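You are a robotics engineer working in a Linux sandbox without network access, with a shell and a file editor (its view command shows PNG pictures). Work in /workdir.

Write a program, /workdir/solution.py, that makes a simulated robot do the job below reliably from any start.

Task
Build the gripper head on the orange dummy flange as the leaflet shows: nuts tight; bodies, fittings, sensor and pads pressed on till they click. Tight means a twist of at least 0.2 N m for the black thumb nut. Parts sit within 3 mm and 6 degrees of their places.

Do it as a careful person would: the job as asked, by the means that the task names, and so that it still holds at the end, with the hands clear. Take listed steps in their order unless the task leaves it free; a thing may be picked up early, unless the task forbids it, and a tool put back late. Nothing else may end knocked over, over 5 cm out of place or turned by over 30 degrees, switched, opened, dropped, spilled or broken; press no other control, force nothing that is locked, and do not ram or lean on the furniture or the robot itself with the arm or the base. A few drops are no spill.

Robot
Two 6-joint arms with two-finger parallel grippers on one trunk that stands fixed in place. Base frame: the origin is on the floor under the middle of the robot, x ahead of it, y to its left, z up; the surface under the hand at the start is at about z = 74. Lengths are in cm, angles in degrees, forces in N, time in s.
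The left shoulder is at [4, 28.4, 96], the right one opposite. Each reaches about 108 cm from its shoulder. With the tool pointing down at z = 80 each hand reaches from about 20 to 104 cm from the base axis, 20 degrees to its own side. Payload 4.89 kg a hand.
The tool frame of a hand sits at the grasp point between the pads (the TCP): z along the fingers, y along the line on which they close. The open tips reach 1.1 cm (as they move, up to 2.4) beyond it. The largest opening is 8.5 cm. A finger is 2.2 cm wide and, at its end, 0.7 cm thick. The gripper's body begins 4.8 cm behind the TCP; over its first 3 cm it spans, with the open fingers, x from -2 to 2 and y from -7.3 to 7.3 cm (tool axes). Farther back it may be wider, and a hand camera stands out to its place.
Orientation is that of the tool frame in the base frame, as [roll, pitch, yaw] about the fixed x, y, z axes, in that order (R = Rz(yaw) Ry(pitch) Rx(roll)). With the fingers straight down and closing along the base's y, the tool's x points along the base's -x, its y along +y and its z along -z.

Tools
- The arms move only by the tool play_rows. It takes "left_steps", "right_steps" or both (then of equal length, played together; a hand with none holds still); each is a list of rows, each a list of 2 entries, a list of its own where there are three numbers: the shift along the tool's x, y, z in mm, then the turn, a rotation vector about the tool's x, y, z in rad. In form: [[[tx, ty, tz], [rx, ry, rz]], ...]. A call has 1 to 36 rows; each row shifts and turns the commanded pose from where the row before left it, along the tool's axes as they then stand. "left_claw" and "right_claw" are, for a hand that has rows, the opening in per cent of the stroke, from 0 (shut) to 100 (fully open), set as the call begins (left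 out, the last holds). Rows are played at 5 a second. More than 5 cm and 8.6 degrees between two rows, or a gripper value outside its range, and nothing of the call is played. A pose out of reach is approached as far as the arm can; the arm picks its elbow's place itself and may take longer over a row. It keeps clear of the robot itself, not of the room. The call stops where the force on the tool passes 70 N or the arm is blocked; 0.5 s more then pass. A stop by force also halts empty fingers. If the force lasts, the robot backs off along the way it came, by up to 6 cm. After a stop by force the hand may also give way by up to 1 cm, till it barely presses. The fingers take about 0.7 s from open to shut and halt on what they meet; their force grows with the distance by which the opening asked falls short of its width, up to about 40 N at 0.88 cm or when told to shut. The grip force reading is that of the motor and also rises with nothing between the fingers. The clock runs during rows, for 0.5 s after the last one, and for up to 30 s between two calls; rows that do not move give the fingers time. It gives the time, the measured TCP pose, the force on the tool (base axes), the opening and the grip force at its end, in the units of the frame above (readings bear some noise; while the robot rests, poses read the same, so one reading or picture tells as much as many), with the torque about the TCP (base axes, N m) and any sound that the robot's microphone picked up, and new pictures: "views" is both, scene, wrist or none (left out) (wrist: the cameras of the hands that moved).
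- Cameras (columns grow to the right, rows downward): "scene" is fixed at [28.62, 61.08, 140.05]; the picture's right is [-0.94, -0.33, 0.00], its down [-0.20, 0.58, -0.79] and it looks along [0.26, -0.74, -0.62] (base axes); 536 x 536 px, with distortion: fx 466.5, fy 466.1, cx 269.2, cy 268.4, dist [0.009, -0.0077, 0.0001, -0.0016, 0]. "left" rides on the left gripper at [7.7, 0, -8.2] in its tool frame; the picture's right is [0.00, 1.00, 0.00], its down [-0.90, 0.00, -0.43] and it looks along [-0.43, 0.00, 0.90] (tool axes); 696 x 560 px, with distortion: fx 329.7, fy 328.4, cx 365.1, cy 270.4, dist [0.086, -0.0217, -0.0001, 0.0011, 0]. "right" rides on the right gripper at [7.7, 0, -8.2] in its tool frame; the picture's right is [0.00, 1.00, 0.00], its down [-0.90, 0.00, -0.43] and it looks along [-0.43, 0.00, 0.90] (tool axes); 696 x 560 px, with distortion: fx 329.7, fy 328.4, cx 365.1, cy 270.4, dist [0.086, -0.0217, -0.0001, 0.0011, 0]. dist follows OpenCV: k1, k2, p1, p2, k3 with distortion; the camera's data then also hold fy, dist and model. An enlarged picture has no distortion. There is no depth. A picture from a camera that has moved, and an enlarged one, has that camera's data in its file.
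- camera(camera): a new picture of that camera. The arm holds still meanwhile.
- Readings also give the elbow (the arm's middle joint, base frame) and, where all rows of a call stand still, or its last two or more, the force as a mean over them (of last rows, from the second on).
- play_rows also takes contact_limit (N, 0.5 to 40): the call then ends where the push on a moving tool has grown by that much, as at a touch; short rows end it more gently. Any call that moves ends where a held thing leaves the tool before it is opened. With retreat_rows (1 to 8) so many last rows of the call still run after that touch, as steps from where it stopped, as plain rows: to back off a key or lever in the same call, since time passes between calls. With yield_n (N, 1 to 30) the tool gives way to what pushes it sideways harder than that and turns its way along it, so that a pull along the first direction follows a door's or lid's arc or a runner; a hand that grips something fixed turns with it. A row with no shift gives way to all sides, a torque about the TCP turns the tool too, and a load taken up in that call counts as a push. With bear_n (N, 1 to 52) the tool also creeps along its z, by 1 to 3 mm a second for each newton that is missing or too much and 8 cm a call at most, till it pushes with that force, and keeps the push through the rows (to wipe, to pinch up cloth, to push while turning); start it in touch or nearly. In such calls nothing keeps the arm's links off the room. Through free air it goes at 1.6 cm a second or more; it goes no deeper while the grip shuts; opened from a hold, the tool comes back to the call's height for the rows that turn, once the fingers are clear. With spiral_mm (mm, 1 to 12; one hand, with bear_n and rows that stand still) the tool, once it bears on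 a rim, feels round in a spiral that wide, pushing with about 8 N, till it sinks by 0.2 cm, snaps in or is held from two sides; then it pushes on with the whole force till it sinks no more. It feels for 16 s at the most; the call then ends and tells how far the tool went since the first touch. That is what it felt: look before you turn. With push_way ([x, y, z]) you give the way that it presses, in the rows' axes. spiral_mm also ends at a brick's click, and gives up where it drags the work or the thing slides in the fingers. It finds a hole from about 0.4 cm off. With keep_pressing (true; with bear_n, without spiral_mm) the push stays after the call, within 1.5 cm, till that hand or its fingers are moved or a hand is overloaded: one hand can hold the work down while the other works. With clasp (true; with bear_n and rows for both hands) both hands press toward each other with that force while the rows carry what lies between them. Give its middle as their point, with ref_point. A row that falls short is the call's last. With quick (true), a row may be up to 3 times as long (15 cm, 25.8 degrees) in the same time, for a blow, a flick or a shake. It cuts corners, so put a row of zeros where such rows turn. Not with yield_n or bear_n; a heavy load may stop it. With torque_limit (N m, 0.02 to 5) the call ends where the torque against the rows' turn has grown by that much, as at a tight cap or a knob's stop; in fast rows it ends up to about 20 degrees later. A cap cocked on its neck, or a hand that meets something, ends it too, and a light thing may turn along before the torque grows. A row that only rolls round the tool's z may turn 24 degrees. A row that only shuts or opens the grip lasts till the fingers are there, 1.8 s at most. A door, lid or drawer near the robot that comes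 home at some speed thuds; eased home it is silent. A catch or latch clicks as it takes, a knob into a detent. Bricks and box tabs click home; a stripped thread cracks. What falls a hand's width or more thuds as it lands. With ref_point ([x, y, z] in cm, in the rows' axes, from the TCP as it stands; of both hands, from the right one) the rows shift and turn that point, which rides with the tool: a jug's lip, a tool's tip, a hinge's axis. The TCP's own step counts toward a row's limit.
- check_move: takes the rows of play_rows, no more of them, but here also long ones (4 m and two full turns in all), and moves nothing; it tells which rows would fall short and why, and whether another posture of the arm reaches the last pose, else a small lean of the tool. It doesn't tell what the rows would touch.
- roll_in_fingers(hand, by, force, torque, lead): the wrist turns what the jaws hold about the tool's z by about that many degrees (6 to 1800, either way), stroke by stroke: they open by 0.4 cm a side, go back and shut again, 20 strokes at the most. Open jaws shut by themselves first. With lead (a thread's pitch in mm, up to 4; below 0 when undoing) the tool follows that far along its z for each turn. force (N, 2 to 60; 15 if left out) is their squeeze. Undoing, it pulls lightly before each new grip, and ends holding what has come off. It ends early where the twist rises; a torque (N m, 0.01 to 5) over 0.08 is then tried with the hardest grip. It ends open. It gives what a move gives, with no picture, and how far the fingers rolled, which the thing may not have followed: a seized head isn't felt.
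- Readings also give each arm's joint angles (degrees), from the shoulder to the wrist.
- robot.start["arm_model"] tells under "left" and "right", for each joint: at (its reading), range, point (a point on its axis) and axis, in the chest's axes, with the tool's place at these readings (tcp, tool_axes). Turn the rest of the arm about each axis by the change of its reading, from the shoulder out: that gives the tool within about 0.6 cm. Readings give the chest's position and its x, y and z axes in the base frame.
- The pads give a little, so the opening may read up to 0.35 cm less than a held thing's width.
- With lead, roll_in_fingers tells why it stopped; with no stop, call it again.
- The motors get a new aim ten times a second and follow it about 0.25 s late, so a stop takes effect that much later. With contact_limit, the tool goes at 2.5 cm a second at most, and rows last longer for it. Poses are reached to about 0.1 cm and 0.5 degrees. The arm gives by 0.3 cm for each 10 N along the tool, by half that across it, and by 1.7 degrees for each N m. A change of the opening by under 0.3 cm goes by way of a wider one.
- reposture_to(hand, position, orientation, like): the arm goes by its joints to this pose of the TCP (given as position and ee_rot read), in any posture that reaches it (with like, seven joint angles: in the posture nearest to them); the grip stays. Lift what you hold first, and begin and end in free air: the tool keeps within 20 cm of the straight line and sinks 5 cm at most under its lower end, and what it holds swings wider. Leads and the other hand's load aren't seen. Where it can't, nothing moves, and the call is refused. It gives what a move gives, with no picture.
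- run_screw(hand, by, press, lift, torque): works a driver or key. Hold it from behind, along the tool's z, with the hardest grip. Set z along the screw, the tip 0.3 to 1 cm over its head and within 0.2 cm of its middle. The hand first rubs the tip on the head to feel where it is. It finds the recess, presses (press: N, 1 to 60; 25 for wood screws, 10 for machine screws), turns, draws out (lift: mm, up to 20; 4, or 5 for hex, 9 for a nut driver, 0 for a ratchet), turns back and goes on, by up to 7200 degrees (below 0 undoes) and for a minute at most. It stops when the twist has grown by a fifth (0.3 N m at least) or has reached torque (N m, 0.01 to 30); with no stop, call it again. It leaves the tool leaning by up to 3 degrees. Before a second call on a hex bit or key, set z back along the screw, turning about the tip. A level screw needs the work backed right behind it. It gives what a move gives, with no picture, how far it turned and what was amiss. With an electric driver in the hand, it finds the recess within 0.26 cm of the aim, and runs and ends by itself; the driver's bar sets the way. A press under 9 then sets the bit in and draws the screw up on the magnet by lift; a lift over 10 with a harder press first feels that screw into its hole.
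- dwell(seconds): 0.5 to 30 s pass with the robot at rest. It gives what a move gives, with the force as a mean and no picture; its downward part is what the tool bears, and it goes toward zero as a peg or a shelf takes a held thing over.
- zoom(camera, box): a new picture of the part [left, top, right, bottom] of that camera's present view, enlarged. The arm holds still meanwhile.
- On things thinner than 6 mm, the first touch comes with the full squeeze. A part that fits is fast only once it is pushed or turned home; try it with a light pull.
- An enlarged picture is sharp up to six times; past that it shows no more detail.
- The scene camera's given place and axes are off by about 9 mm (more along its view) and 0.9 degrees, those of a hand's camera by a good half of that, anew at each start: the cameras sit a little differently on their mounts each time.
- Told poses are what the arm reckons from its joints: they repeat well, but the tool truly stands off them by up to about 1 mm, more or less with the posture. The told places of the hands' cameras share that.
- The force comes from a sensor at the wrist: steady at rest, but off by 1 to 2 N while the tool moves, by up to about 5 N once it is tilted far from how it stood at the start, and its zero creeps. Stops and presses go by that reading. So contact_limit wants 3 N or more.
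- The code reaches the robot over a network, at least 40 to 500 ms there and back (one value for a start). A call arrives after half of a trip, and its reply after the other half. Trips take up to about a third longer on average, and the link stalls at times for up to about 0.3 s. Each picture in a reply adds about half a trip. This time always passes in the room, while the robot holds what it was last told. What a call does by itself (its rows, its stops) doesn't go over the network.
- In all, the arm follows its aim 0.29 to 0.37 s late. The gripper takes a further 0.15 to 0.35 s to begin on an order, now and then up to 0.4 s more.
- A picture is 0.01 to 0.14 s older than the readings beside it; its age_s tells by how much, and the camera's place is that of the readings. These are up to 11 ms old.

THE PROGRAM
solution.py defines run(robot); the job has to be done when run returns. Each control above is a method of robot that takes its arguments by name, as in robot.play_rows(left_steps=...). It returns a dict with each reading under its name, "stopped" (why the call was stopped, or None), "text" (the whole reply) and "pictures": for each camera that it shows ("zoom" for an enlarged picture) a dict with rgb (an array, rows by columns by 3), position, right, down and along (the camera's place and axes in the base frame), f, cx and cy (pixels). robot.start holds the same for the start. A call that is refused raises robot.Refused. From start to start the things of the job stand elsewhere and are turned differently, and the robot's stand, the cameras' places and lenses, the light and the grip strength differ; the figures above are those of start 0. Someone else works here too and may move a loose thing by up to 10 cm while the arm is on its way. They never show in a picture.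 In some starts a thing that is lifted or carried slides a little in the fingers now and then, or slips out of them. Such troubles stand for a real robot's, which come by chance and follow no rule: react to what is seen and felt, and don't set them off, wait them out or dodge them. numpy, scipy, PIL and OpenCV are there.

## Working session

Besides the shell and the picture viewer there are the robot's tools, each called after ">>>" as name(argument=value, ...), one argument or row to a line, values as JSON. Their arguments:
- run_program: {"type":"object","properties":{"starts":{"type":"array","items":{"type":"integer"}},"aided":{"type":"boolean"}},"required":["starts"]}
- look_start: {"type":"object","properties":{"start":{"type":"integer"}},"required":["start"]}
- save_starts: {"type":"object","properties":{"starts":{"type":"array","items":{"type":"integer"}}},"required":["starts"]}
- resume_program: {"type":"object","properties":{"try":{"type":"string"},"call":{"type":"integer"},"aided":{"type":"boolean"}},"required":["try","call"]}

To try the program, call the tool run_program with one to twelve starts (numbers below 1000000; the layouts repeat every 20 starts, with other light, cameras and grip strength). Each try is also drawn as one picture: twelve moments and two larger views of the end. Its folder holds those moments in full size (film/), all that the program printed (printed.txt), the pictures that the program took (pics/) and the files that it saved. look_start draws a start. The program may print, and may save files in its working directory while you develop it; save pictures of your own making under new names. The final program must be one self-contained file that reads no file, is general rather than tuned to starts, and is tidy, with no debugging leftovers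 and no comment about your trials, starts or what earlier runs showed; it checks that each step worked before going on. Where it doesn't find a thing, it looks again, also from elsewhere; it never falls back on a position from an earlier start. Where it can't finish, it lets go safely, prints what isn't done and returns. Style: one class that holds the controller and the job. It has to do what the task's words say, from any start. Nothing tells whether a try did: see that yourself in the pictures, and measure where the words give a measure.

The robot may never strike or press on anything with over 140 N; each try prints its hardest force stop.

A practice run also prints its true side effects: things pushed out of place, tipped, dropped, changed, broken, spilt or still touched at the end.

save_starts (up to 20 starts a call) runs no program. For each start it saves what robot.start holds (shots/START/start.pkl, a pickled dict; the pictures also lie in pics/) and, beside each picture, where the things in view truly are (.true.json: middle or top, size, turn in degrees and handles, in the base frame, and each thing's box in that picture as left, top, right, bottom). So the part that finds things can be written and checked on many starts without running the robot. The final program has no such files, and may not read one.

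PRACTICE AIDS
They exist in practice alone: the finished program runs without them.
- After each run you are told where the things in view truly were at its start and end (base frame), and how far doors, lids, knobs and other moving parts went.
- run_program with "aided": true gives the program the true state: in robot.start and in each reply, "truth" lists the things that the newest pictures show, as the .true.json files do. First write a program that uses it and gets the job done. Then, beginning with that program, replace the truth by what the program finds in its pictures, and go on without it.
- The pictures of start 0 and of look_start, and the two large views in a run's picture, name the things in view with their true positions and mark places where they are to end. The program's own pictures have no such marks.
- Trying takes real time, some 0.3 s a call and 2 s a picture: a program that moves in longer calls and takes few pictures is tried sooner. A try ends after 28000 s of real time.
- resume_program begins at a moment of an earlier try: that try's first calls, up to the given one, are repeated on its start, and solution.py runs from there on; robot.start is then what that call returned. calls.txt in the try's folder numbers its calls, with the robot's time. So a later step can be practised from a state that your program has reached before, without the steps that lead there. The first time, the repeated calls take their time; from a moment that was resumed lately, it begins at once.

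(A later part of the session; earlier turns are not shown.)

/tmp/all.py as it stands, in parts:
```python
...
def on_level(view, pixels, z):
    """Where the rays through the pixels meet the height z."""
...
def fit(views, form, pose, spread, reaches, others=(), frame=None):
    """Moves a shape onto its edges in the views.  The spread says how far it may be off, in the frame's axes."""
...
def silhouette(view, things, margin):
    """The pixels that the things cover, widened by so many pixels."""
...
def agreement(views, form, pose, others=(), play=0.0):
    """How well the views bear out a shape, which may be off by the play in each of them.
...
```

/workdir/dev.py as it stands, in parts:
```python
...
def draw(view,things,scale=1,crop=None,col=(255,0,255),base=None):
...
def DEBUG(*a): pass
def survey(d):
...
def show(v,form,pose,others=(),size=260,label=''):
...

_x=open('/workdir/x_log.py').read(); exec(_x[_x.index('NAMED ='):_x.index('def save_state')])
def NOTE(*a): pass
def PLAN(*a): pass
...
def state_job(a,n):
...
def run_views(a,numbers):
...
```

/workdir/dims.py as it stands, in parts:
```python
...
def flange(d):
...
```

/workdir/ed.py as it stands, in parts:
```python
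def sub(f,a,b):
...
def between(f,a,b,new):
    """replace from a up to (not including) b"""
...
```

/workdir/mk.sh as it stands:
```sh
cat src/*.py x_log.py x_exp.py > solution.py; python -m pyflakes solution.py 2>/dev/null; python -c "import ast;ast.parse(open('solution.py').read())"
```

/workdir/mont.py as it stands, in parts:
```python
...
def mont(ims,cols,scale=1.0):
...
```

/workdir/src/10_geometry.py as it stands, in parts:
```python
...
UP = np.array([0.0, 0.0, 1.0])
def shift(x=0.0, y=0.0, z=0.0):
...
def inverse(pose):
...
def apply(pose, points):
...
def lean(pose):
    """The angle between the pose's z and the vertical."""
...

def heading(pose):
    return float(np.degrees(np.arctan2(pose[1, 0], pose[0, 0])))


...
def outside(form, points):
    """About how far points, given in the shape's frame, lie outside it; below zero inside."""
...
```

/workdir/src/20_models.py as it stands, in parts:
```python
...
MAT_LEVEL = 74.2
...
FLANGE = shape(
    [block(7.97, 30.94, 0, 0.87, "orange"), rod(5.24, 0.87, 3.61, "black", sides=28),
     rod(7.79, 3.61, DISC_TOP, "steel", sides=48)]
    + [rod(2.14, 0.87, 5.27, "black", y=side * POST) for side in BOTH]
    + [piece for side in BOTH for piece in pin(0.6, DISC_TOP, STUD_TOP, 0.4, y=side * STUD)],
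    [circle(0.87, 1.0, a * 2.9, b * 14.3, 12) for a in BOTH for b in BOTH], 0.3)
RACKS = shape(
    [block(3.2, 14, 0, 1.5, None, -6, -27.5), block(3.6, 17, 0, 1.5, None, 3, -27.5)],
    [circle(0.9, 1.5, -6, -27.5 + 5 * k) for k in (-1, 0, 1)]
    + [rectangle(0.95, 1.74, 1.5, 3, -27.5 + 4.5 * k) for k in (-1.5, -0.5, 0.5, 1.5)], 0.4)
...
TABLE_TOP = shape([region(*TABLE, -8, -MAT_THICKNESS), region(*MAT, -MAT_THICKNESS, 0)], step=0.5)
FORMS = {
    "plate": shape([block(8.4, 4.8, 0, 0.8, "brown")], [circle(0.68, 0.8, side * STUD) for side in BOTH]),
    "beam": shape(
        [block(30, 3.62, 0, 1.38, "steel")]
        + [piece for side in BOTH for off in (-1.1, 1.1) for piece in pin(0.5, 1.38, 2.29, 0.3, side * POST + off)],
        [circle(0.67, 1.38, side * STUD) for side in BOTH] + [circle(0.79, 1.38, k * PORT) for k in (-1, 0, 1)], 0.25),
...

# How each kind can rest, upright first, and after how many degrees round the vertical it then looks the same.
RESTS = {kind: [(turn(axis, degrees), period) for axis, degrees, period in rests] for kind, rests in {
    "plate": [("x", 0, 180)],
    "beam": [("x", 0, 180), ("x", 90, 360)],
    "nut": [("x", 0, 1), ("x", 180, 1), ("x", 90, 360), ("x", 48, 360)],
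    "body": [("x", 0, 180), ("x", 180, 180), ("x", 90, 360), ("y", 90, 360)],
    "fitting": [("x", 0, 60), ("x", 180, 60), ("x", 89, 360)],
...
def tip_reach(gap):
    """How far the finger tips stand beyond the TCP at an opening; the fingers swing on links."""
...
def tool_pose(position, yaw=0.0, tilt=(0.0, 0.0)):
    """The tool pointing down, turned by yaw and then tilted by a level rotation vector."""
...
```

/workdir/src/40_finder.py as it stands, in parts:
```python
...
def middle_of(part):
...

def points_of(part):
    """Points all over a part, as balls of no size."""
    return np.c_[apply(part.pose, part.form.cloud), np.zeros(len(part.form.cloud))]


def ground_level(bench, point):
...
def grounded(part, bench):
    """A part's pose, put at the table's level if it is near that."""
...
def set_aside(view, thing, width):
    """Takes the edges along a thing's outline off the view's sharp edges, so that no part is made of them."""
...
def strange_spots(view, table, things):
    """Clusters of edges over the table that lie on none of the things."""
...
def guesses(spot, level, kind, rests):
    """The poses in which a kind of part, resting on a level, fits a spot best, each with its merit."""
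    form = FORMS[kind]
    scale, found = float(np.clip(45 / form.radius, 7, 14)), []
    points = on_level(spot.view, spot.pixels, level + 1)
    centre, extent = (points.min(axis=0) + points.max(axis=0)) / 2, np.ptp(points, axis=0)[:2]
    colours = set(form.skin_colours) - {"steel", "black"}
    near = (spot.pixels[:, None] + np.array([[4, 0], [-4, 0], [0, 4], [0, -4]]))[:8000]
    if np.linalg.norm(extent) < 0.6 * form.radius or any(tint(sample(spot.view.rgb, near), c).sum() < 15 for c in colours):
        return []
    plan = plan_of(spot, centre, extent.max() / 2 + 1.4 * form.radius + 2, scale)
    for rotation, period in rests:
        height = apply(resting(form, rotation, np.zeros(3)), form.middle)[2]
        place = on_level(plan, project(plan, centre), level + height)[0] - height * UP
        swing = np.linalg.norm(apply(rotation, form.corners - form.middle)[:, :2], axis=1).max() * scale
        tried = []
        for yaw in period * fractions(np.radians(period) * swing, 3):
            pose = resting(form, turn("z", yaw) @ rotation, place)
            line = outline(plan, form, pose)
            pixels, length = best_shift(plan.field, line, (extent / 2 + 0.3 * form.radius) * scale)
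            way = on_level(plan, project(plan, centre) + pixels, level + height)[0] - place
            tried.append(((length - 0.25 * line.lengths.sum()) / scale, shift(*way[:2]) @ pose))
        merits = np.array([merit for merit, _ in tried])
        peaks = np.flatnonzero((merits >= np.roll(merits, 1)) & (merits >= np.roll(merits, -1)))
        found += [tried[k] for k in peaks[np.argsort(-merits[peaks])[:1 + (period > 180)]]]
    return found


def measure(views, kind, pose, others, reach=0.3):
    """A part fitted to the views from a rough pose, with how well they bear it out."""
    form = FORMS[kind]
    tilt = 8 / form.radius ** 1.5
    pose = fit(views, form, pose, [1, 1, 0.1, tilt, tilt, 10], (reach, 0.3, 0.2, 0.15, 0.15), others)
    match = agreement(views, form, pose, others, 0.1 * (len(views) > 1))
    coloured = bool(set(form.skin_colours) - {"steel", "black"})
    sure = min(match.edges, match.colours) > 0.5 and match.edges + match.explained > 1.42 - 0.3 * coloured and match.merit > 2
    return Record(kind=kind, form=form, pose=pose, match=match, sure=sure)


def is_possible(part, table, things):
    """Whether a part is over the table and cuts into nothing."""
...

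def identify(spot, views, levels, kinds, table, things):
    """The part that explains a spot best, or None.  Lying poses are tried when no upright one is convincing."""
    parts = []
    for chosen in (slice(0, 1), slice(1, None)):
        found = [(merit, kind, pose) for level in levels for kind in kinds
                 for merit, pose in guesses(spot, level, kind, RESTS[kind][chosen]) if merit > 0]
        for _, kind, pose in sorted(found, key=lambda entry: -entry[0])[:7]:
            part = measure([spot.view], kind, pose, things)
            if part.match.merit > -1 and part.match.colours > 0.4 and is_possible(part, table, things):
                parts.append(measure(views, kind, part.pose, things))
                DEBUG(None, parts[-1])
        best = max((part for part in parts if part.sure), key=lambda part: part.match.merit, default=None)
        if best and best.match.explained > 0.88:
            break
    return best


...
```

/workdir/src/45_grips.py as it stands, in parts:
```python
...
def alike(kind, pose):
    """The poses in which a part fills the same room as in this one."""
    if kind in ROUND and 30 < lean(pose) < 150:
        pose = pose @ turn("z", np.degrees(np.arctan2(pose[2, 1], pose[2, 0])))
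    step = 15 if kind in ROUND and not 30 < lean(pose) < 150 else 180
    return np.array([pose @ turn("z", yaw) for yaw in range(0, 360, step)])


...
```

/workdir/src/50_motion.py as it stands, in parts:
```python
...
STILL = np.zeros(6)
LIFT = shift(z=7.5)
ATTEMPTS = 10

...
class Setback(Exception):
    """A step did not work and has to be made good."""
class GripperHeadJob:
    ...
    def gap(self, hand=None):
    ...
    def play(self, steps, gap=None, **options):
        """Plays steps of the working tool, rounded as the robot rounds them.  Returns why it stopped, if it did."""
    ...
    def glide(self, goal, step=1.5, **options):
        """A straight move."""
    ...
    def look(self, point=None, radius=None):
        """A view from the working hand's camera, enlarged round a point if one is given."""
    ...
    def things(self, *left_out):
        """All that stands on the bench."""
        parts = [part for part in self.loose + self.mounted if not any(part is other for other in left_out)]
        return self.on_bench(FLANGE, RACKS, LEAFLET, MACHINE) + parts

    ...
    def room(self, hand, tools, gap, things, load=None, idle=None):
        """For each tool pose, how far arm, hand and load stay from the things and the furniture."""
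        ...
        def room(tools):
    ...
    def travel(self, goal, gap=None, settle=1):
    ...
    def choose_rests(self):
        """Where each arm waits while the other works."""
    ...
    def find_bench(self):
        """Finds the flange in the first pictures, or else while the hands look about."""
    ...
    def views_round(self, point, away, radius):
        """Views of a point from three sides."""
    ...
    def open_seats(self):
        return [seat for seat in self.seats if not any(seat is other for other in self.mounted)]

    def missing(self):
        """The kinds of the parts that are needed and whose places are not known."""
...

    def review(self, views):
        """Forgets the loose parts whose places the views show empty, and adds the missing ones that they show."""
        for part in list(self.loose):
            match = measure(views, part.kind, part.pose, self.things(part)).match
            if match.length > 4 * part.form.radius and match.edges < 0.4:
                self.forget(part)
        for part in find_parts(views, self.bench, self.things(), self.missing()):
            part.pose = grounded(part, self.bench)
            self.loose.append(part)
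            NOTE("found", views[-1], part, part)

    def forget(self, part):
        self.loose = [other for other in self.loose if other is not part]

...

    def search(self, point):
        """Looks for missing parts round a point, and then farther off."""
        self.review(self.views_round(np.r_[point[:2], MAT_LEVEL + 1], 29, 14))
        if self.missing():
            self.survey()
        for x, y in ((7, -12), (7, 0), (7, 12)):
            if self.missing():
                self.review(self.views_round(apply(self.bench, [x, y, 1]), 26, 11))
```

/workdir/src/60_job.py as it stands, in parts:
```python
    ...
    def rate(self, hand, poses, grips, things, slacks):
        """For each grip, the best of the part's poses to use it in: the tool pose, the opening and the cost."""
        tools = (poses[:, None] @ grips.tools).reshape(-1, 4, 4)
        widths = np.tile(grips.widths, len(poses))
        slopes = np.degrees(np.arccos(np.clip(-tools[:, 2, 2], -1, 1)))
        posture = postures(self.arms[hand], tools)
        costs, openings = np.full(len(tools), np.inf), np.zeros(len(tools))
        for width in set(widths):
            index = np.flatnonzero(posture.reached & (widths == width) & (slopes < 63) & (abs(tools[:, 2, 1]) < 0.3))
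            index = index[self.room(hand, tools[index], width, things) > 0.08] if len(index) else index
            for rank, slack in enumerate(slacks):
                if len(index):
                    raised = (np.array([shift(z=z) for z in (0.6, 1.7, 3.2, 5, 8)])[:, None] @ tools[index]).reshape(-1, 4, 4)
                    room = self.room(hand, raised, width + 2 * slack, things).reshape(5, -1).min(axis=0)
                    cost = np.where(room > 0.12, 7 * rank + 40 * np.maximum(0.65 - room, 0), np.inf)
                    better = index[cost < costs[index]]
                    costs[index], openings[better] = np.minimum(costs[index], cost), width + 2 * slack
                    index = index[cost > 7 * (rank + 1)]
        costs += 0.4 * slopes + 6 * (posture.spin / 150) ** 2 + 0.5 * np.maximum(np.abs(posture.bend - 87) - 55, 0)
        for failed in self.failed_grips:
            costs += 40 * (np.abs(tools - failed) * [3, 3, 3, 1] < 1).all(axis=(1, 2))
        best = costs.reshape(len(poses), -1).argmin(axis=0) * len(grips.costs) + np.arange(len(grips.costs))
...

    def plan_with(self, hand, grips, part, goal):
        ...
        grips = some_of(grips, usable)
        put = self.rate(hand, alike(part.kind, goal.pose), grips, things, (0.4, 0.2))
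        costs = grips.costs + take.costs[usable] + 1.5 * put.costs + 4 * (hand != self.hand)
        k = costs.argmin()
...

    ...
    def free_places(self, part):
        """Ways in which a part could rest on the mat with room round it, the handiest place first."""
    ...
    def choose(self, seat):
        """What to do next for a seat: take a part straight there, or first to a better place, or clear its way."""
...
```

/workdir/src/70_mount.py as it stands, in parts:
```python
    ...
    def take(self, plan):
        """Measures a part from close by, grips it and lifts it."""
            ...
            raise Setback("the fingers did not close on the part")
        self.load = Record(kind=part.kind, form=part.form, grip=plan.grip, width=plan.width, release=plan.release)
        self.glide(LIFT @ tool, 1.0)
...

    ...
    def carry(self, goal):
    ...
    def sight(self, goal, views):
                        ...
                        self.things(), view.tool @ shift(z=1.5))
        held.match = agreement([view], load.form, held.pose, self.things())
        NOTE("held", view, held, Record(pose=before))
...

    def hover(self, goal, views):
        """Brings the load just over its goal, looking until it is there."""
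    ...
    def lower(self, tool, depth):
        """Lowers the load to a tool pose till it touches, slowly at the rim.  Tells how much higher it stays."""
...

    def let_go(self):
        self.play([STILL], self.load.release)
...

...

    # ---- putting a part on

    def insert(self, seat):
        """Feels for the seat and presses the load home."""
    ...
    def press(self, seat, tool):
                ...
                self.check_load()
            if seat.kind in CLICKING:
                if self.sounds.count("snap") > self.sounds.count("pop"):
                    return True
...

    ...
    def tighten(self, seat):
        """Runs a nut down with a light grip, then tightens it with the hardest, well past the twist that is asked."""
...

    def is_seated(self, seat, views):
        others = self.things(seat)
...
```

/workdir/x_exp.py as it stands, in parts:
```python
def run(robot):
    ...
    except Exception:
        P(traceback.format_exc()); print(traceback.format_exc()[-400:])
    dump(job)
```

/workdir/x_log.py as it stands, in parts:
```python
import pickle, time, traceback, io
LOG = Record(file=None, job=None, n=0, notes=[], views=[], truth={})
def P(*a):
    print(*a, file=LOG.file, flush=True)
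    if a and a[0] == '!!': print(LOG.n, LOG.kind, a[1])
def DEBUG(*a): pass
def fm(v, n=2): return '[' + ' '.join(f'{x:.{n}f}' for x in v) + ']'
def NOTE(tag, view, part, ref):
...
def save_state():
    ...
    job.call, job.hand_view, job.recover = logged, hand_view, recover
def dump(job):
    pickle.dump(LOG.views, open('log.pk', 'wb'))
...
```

```bash
cd /workdir; python - <<'E'
from ed import *
f='src/60_job.py'
sub(f,'''        for failed in''','''        costs += 60 * np.repeat(poses[:, 2, 3] - poses[0, 2, 3], len(grips.costs))
        for failed in''')
sub(f,'''        put = self.rate(hand, alike(part.kind, goal.pose), grips, things, (0.4, 0.2))
''','''        drops = (0,) if goal.host or part.kind in SLENDER and not is_lying(goal.pose) else (0, 0.25, 0.6, 1.1)
        poses = np.concatenate([shift(z=drop) @ alike(part.kind, goal.pose) for drop in drops])
        put = self.rate(hand, poses, grips, things, (0.4, 0.2))
''')
f='src/45_grips.py'
sub(f,'\nCLICKING','\nSLENDER = ("fitting", "sensor", "jaw")\nCLICKING')
sub(f,'not 30 < lean(pose) < 150','not is_lying(pose)')
sub(f,'30 < lean(pose) < 150','is_lying(pose)')
sub('src/10_geometry.py','def heading(','''def is_lying(pose):
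    return 30 < lean(pose) < 150


def heading(''')
f='src/40_finder.py'
between(f,'def measure(','    match = agreement','''def measure(views, kind, pose, others, reach=0.3, propped=False):
    """A part fitted to the views from a rough pose, with how well they bear it out.

    A propped part may lie higher than that pose and aslant."""
    form = FORMS[kind]
    if propped:
        pose = fit(views, form, pose, [1, 1, 0.6, 15, 15, 15], (1, 0.6, 0.5, 0.4, 0.3, 0.3, 0.2), others)
    tilt = 8 / form.radius ** 1.5
    pose = fit(views, form, pose, [1, 1, 0.1, tilt, tilt, 10], (reach, 0.3, 0.2, 0.15, 0.15), others)
''')
between(f,'def identify(',None,'''def levels_under(spot, table, supports):
    """The heights of the table and of the flat tops on which what a spot shows may lie."""
    levels = {ground_level(table.pose, on_level(spot.view, spot.pixels.mean(axis=0), MAT_LEVEL + 1)[0])}
    for thing in supports:
        for piece in thing.form.pieces:
            top = apply(thing.pose, piece.top[0])[2]
            below = on_level(spot.view, spot.pixels[::5], top + 0.7) - 0.75 * UP
            if np.ptp(piece.top[:, 1]) > 2 and (outside(thing.form, apply(inverse(thing.pose), below)) < 0).any():
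                levels.add(round(top, 1))
    return levels


def identify(spot, views, kinds, table, things, supports):
    """The part that explains a spot best, or None.  Lying poses are tried when no upright one is convincing."""
    parts, levels = [], levels_under(spot, table, supports)
    for chosen in (slice(0, 1), slice(1, None)):
        for level in levels:
            found = [(merit, kind, pose) for kind in kinds
                     for merit, pose in guesses(spot, level, kind, RESTS[kind][chosen]) if merit > 0]
            for _, kind, pose in sorted(found, key=lambda entry: -entry[0])[:7]:
                part = measure([spot.view], kind, pose, things)
                if part.match.merit > -1 and part.match.colours > 0.4:
                    fitted = [measure(views, kind, part.pose, things, propped=propped) for propped in {False, bool(supports)}]
                    parts += [part for part in fitted if part.sure and is_possible(part, table, things)]
                    DEBUG(None, fitted)
        best = max(parts, key=lambda part: part.match.merit, default=None)
        if best and best.match.explained > 0.88 and not supports:
            break
    return best


def find_parts(views, bench, things, wanted, supports=()):
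    """Those of the wanted kinds of part that the views show besides the things that are known.

    They are sought on the table and on the supports, which are some of the things."""
    wanted = list(wanted)
    parts, tried, table = [], set(), Record(form=TABLE_TOP, pose=bench)
    covers = [thing for thing in things if not is_among(thing, supports)]
    for view, thing in itertools.product(views, [table, *supports]):
        set_aside(view, thing, 0.5 if thing is table else 0.35)
    spots = [strange_spots(view, table, covers) for view in views]
    while True:
        fresh = [spot for some in spots for spot in some if (id(spot.view), spot.pixels.tobytes()) not in tried]
        if not fresh or not wanted:
            return parts
        spot = max(fresh, key=lambda spot: spot.length * (1 if spot.whole else 0.15))
        tried.add((id(spot.view), spot.pixels.tobytes()))
        part = identify(spot, views, sorted(set(wanted)), table, things + parts, supports)
        DEBUG(spot, part)
        if part:
            parts.append(part)
            wanted.remove(part.kind)
            spots = [strange_spots(view, table, covers + parts) if silhouette(view, [part], 0).any() else some
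                     for view, some in zip(views, spots)]
''')
sub(f,'def points_of','''def is_among(thing, things):
    return any(thing is other for other in things)


def points_of''')
sub(f,'[:1 + (period > 180)]','[:max(period // (90 if kind == "pad" else 180), 1)]')
f='src/50_motion.py'
sub(f,'not any(part is other for other in left_out)','not is_among(part, left_out)')
sub(f,'not any(seat is other for other in self.mounted)','not is_among(seat, self.mounted)')
between(f,'    def review(self','    def forget','''    def review(self, views, anywhere=False):
        """Forgets the loose parts whose places the views show empty, and adds the missing ones that they show.

        Those are sought on the table or, with anywhere, also on top of what stands there."""
        for part in list(self.loose):
            match = measure(views, part.kind, part.pose, self.things(part)).match
            if match.length > 5 * part.form.radius and match.edges < 0.4:
                self.forget(part)
                P("   forgot", part.kind, fm(middle_of(part)), match)
        things = self.things()
        supports = [thing for thing in things if anywhere and is_among(thing.form, BROAD)]
        for part in find_parts(views, self.bench, things, self.missing(), supports):
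            part.pose = grounded(part, self.bench)
            self.loose.append(part)
            NOTE("found", views[-1], part, part)

''')
between(f,'    def search(self',None,'''    def search(self, point):
        """Looks for missing parts round a point, then over the whole bench, then from close by round the flange."""
        self.review(self.views_round(np.r_[point[:2], MAT_LEVEL + 1], 29, 14), True)
        if self.missing():
            self.survey()
        for x, y in ((5, -10), (5, 10), (-4, 0), (0, -27), (6, 0)):
            if self.missing():
                self.review(self.views_round(apply(self.bench, [x, y, 1]), 27, 12), True)
''')
sub('src/20_models.py','# How each kind can rest','BROAD = [FLANGE, RACKS, FORMS["plate"], FORMS["beam"], FORMS["body"]]\n\n# How each kind can rest')
f='src/70_mount.py'
between(f,'    def let_go','    # ---- putting a part on','''    def let_go(self, gap):
        self.play([STILL], gap)
        self.load = None
        self.glide(shift(z=5) @ self.tool(), 1.0, settle=1)

    def set_down(self, plan):
        place = plan.goal
        place.pose = plan.put @ plan.grip
        self.carry(shift(z=2) @ plan.put)
        self.lower(self.hover(place, []), 0)
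        self.let_go(plan.release)
        self.search(middle_of(place))

''')
sub(f,', release=plan.release)',')')
between(f,'    def is_seated',None,'''    def push_home(self, seat):
        """Presses on a part that stands in its seat with the shut finger tips."""
        top = apply(seat.pose, [0, 0, seat.form.corners[:, 2].max() + tip_reach(0)])
        tools = np.array([tool_pose(top, heading(seat.pose) + yaw) for yaw in (-90, 0, 180, 90)])
        tool = tools[np.argmax(np.round(self.room(self.hand, tools, 0, self.things(seat)), 1))]
        if not self.travel(shift(z=seat.depth + 3) @ tool, 0, settle=2):
            raise Setback("there is no way to the part")
        self.glide(shift(z=-1.6) @ tool, 0.2, contact_limit=8)

    def make_fast(self, seat):
        """Finishes a part that already stands in its seat, out of the hand."""
        if seat.kind != "nut":
            self.push_home(seat)
        elif self.travel(tool_pose(apply(seat.pose, [0, 0, 7])), 4, settle=2):
            self.tighten(seat)
        self.let_go(self.gap() + 0.8)

    def height_in(self, seat, views, rises=(0,)):
        """How far above its place the views show a part in a seat, or None if they show none there."""
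        others, found = self.things(seat), []
        for rise in rises:
            pose = fit(views, seat.form, shift(z=rise) @ seat.pose, [0.06, 0.06, 0.3, 1, 1, 3], (0.3, 0.2, 0.12, 0.08), others)
            match = agreement(views, seat.form, pose, others, 0.1 * (len(views) > 1))
            NOTE("done", views[-1], Record(kind=seat.kind, form=seat.form, pose=pose, match=match), seat)
            x, y, z = apply(inverse(seat.pose), pose[:3, 3])
            if min(match.edges, match.explained, match.colours + 0.15) > 0.5 and np.hypot(x, y) < 0.3:
                found.append((match.merit, z))
        return max(found)[1] if found else None

    def inspect(self, seat):
        """Looks at a seat from three sides for a part in it.  Gives its height as height_in does."""
        views = self.views_round(middle_of(seat), 24, seat.form.radius + 3)
        return self.height_in(seat, views, np.arange(0, seat.depth - 0.3, 0.4))

    def confirm(self, seat):
        """Counts a part as mounted once it is seen to be down in its seat."""
        height = self.height_in(seat, [self.look(middle_of(seat), seat.form.radius + 3)])
        if height is None or height > SEATED:
            height = self.inspect(seat)
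        if height is None or height > SEATED:
            raise Setback("the part does not sit in its place")
        self.mounted.append(seat)

    def mount(self, plan):
        seat = plan.goal
        self.carry(shift(z=seat.depth + 3.6) @ plan.put)
        self.insert(seat)
        if seat.kind == "nut":
            self.load = None
            self.tighten(seat)
        self.let_go(plan.release)
        self.goal = None
        self.confirm(seat)

    # ---- the whole job

    def free_hand(self):
        """Lifts the working hand clear, and lays what it holds on the mat."""
        self.goal = None
        if not self.load and self.reply[f"{self.hand}_grip_force"] > 2 and self.gap() > 0.3:
            self.play([STILL], self.gap() + 0.8)
        self.glide(shift(z=max(MAT_LEVEL + 11 - self.tool()[2, 3], 4)) @ self.tool(), 1.0)
        load = self.load
        if load:
            grips = Record(tools=inverse(load.grip)[None], widths=np.array([load.width]), costs=np.zeros(1))
            for place in self.free_places(load):
                put = self.rate(self.hand, alike(load.kind, place.pose), grips, self.things(), (0.4, 0.2))
                if self.gap() < 0.3:
                    break
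                if np.isfinite(put.costs[0]) and self.travel(shift(z=4) @ put.tools[0]):
                    self.glide(shift(z=-1) @ put.tools[0], 0.2, contact_limit=4)
                    break
            self.let_go(self.gap() + 0.8)

    def recover(self, seat):
        """After a setback: empties the hand, and finds what is missing, be it in the seat."""
        self.free_hand()
        point = self.tool()[:3, 3]
        if seat.kind in self.missing() and np.linalg.norm(point[:2] - seat.pose[:2, 3]) < 4 and self.inspect(seat) is not None:
            self.make_fast(seat)
            self.confirm(seat)
        else:
            self.search(point)

    def advance(self, seat):
        plan = self.choose(seat)
        PLAN(seat, plan)
        if not plan:
            raise Setback("no such part is found that can be gripped")
        self.take(plan)
        if plan.goal is seat:
            self.mount(plan)
        else:
            self.set_down(plan)

    def build(self, seat):
        """Brings a part to a seat and makes it fast there.  Tells whether that worked."""
        step = self.advance
        for _ in range(ATTEMPTS):
            try:
                step(seat)
                step = self.advance
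            except Setback as setback:
                P("!!", setback)
                step = self.recover
            if is_among(seat, self.mounted):
                return True
        return False

    def run(self):
        self.find_bench()
        self.choose_rests()
        self.survey()
        if self.missing():
            self.search(apply(self.bench, [7, 0, 0]))
        for seat in self.seats:
            if not self.build(seat):
                print("failed at", seat.kind)
                break
''')
sub('src/50_motion.py','ATTEMPTS = 10','ATTEMPTS = 16\nSEATED = 0.3')
sub('x_log.py',"    if a and a[0] == '!!': print(LOG.n, LOG.kind, a[1])","""    if a and a[0] == '!!':
        print(LOG.n, LOG.kind, a[1]); k = len(LOG.job.mounted); LOG.bad.append(k)
        if LOG.bad.count(k) > 2 or 'no such' in str(a[1]): save_state(); raise RuntimeError('dev abort')""")
sub('x_log.py','truth={}','truth={}, bad=[]')
sub('x_exp.py',"print(traceback.format_exc()[-400:])","print(traceback.format_exc()[-300:] if 'dev abort' not in traceback.format_exc() else 'ABORT')")
sub('x_exp.py',"    dump(job)","    print('mounted', len(job.mounted), 'cpu', round(time.process_time())); dump(job)")
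open('dev.py','a').write('def P(*a): print(*a)\ndef fm(v,n=2): return np.round(v,n)\n')
E
cat > t_review.py <<'E'
from dev import *
import dev
# t_review.py run state views...
job=state_job(sys.argv[1],int(sys.argv[2])); V=run_views(sys.argv[1],[int(a) for a in sys.argv[3:]]); print(job.missing()); t=time.time(); ims={}
def dbg(spot,part):
    if spot is None:
        for p in part: print('     ',p.kind,middle_of(p).round(1),round(lean(p.pose)),{k:round(float(x),2) for k,x in vars(p.match).items()},p.sure) if os.environ.get('V') else 0
    else:
        print('spot v',spot.view.number,round(spot.length),spot.pixels.mean(0).round(),part and (part.kind,middle_of(part).round(2),round(lean(part.pose))))
        ims.setdefault(spot.view.number,[]).append(spot.pixels)
dev.DEBUG=dbg; n=len(job.loose); job.review(V,True); print(round(time.time()-t,1),'s')
out=[]
for v in V:
    im=draw(v,job.loose[n:])
    for p in ims.get(v.number,[]): im[p[::2,1],p[::2,0]]=(0,255,0)
    out.append(im)
cv2.imwrite('v/a.png',mont(out,3,.65))
E
python t_review.py 012_20 889 250 251 252; python t_flip.py | tail -8; sh mk.sh
```

```text
['nut', 'nut']
spot v 250 17 [367. 324.] ('nut', array([47.15, -3.73, 74.92]), 180)
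spot v 251 36 [562.  56.] None
spot v 252 4 [ 30. 501.] ('nut', array([ 62.  , -14.76,  82.23]), 1)
3.5 s
0 None 0.06335696227583217
180 3.601215414327865 None
90 93.34475998966346 60.89944779177618
90 90.00827700490164 68.81552197001918
90 87.39405535710864 59.52901134697146
90 109.0681109006783 59.432201915040764
90 88.8878847686801 45.72198646629755
90 None 47.108070464417
```

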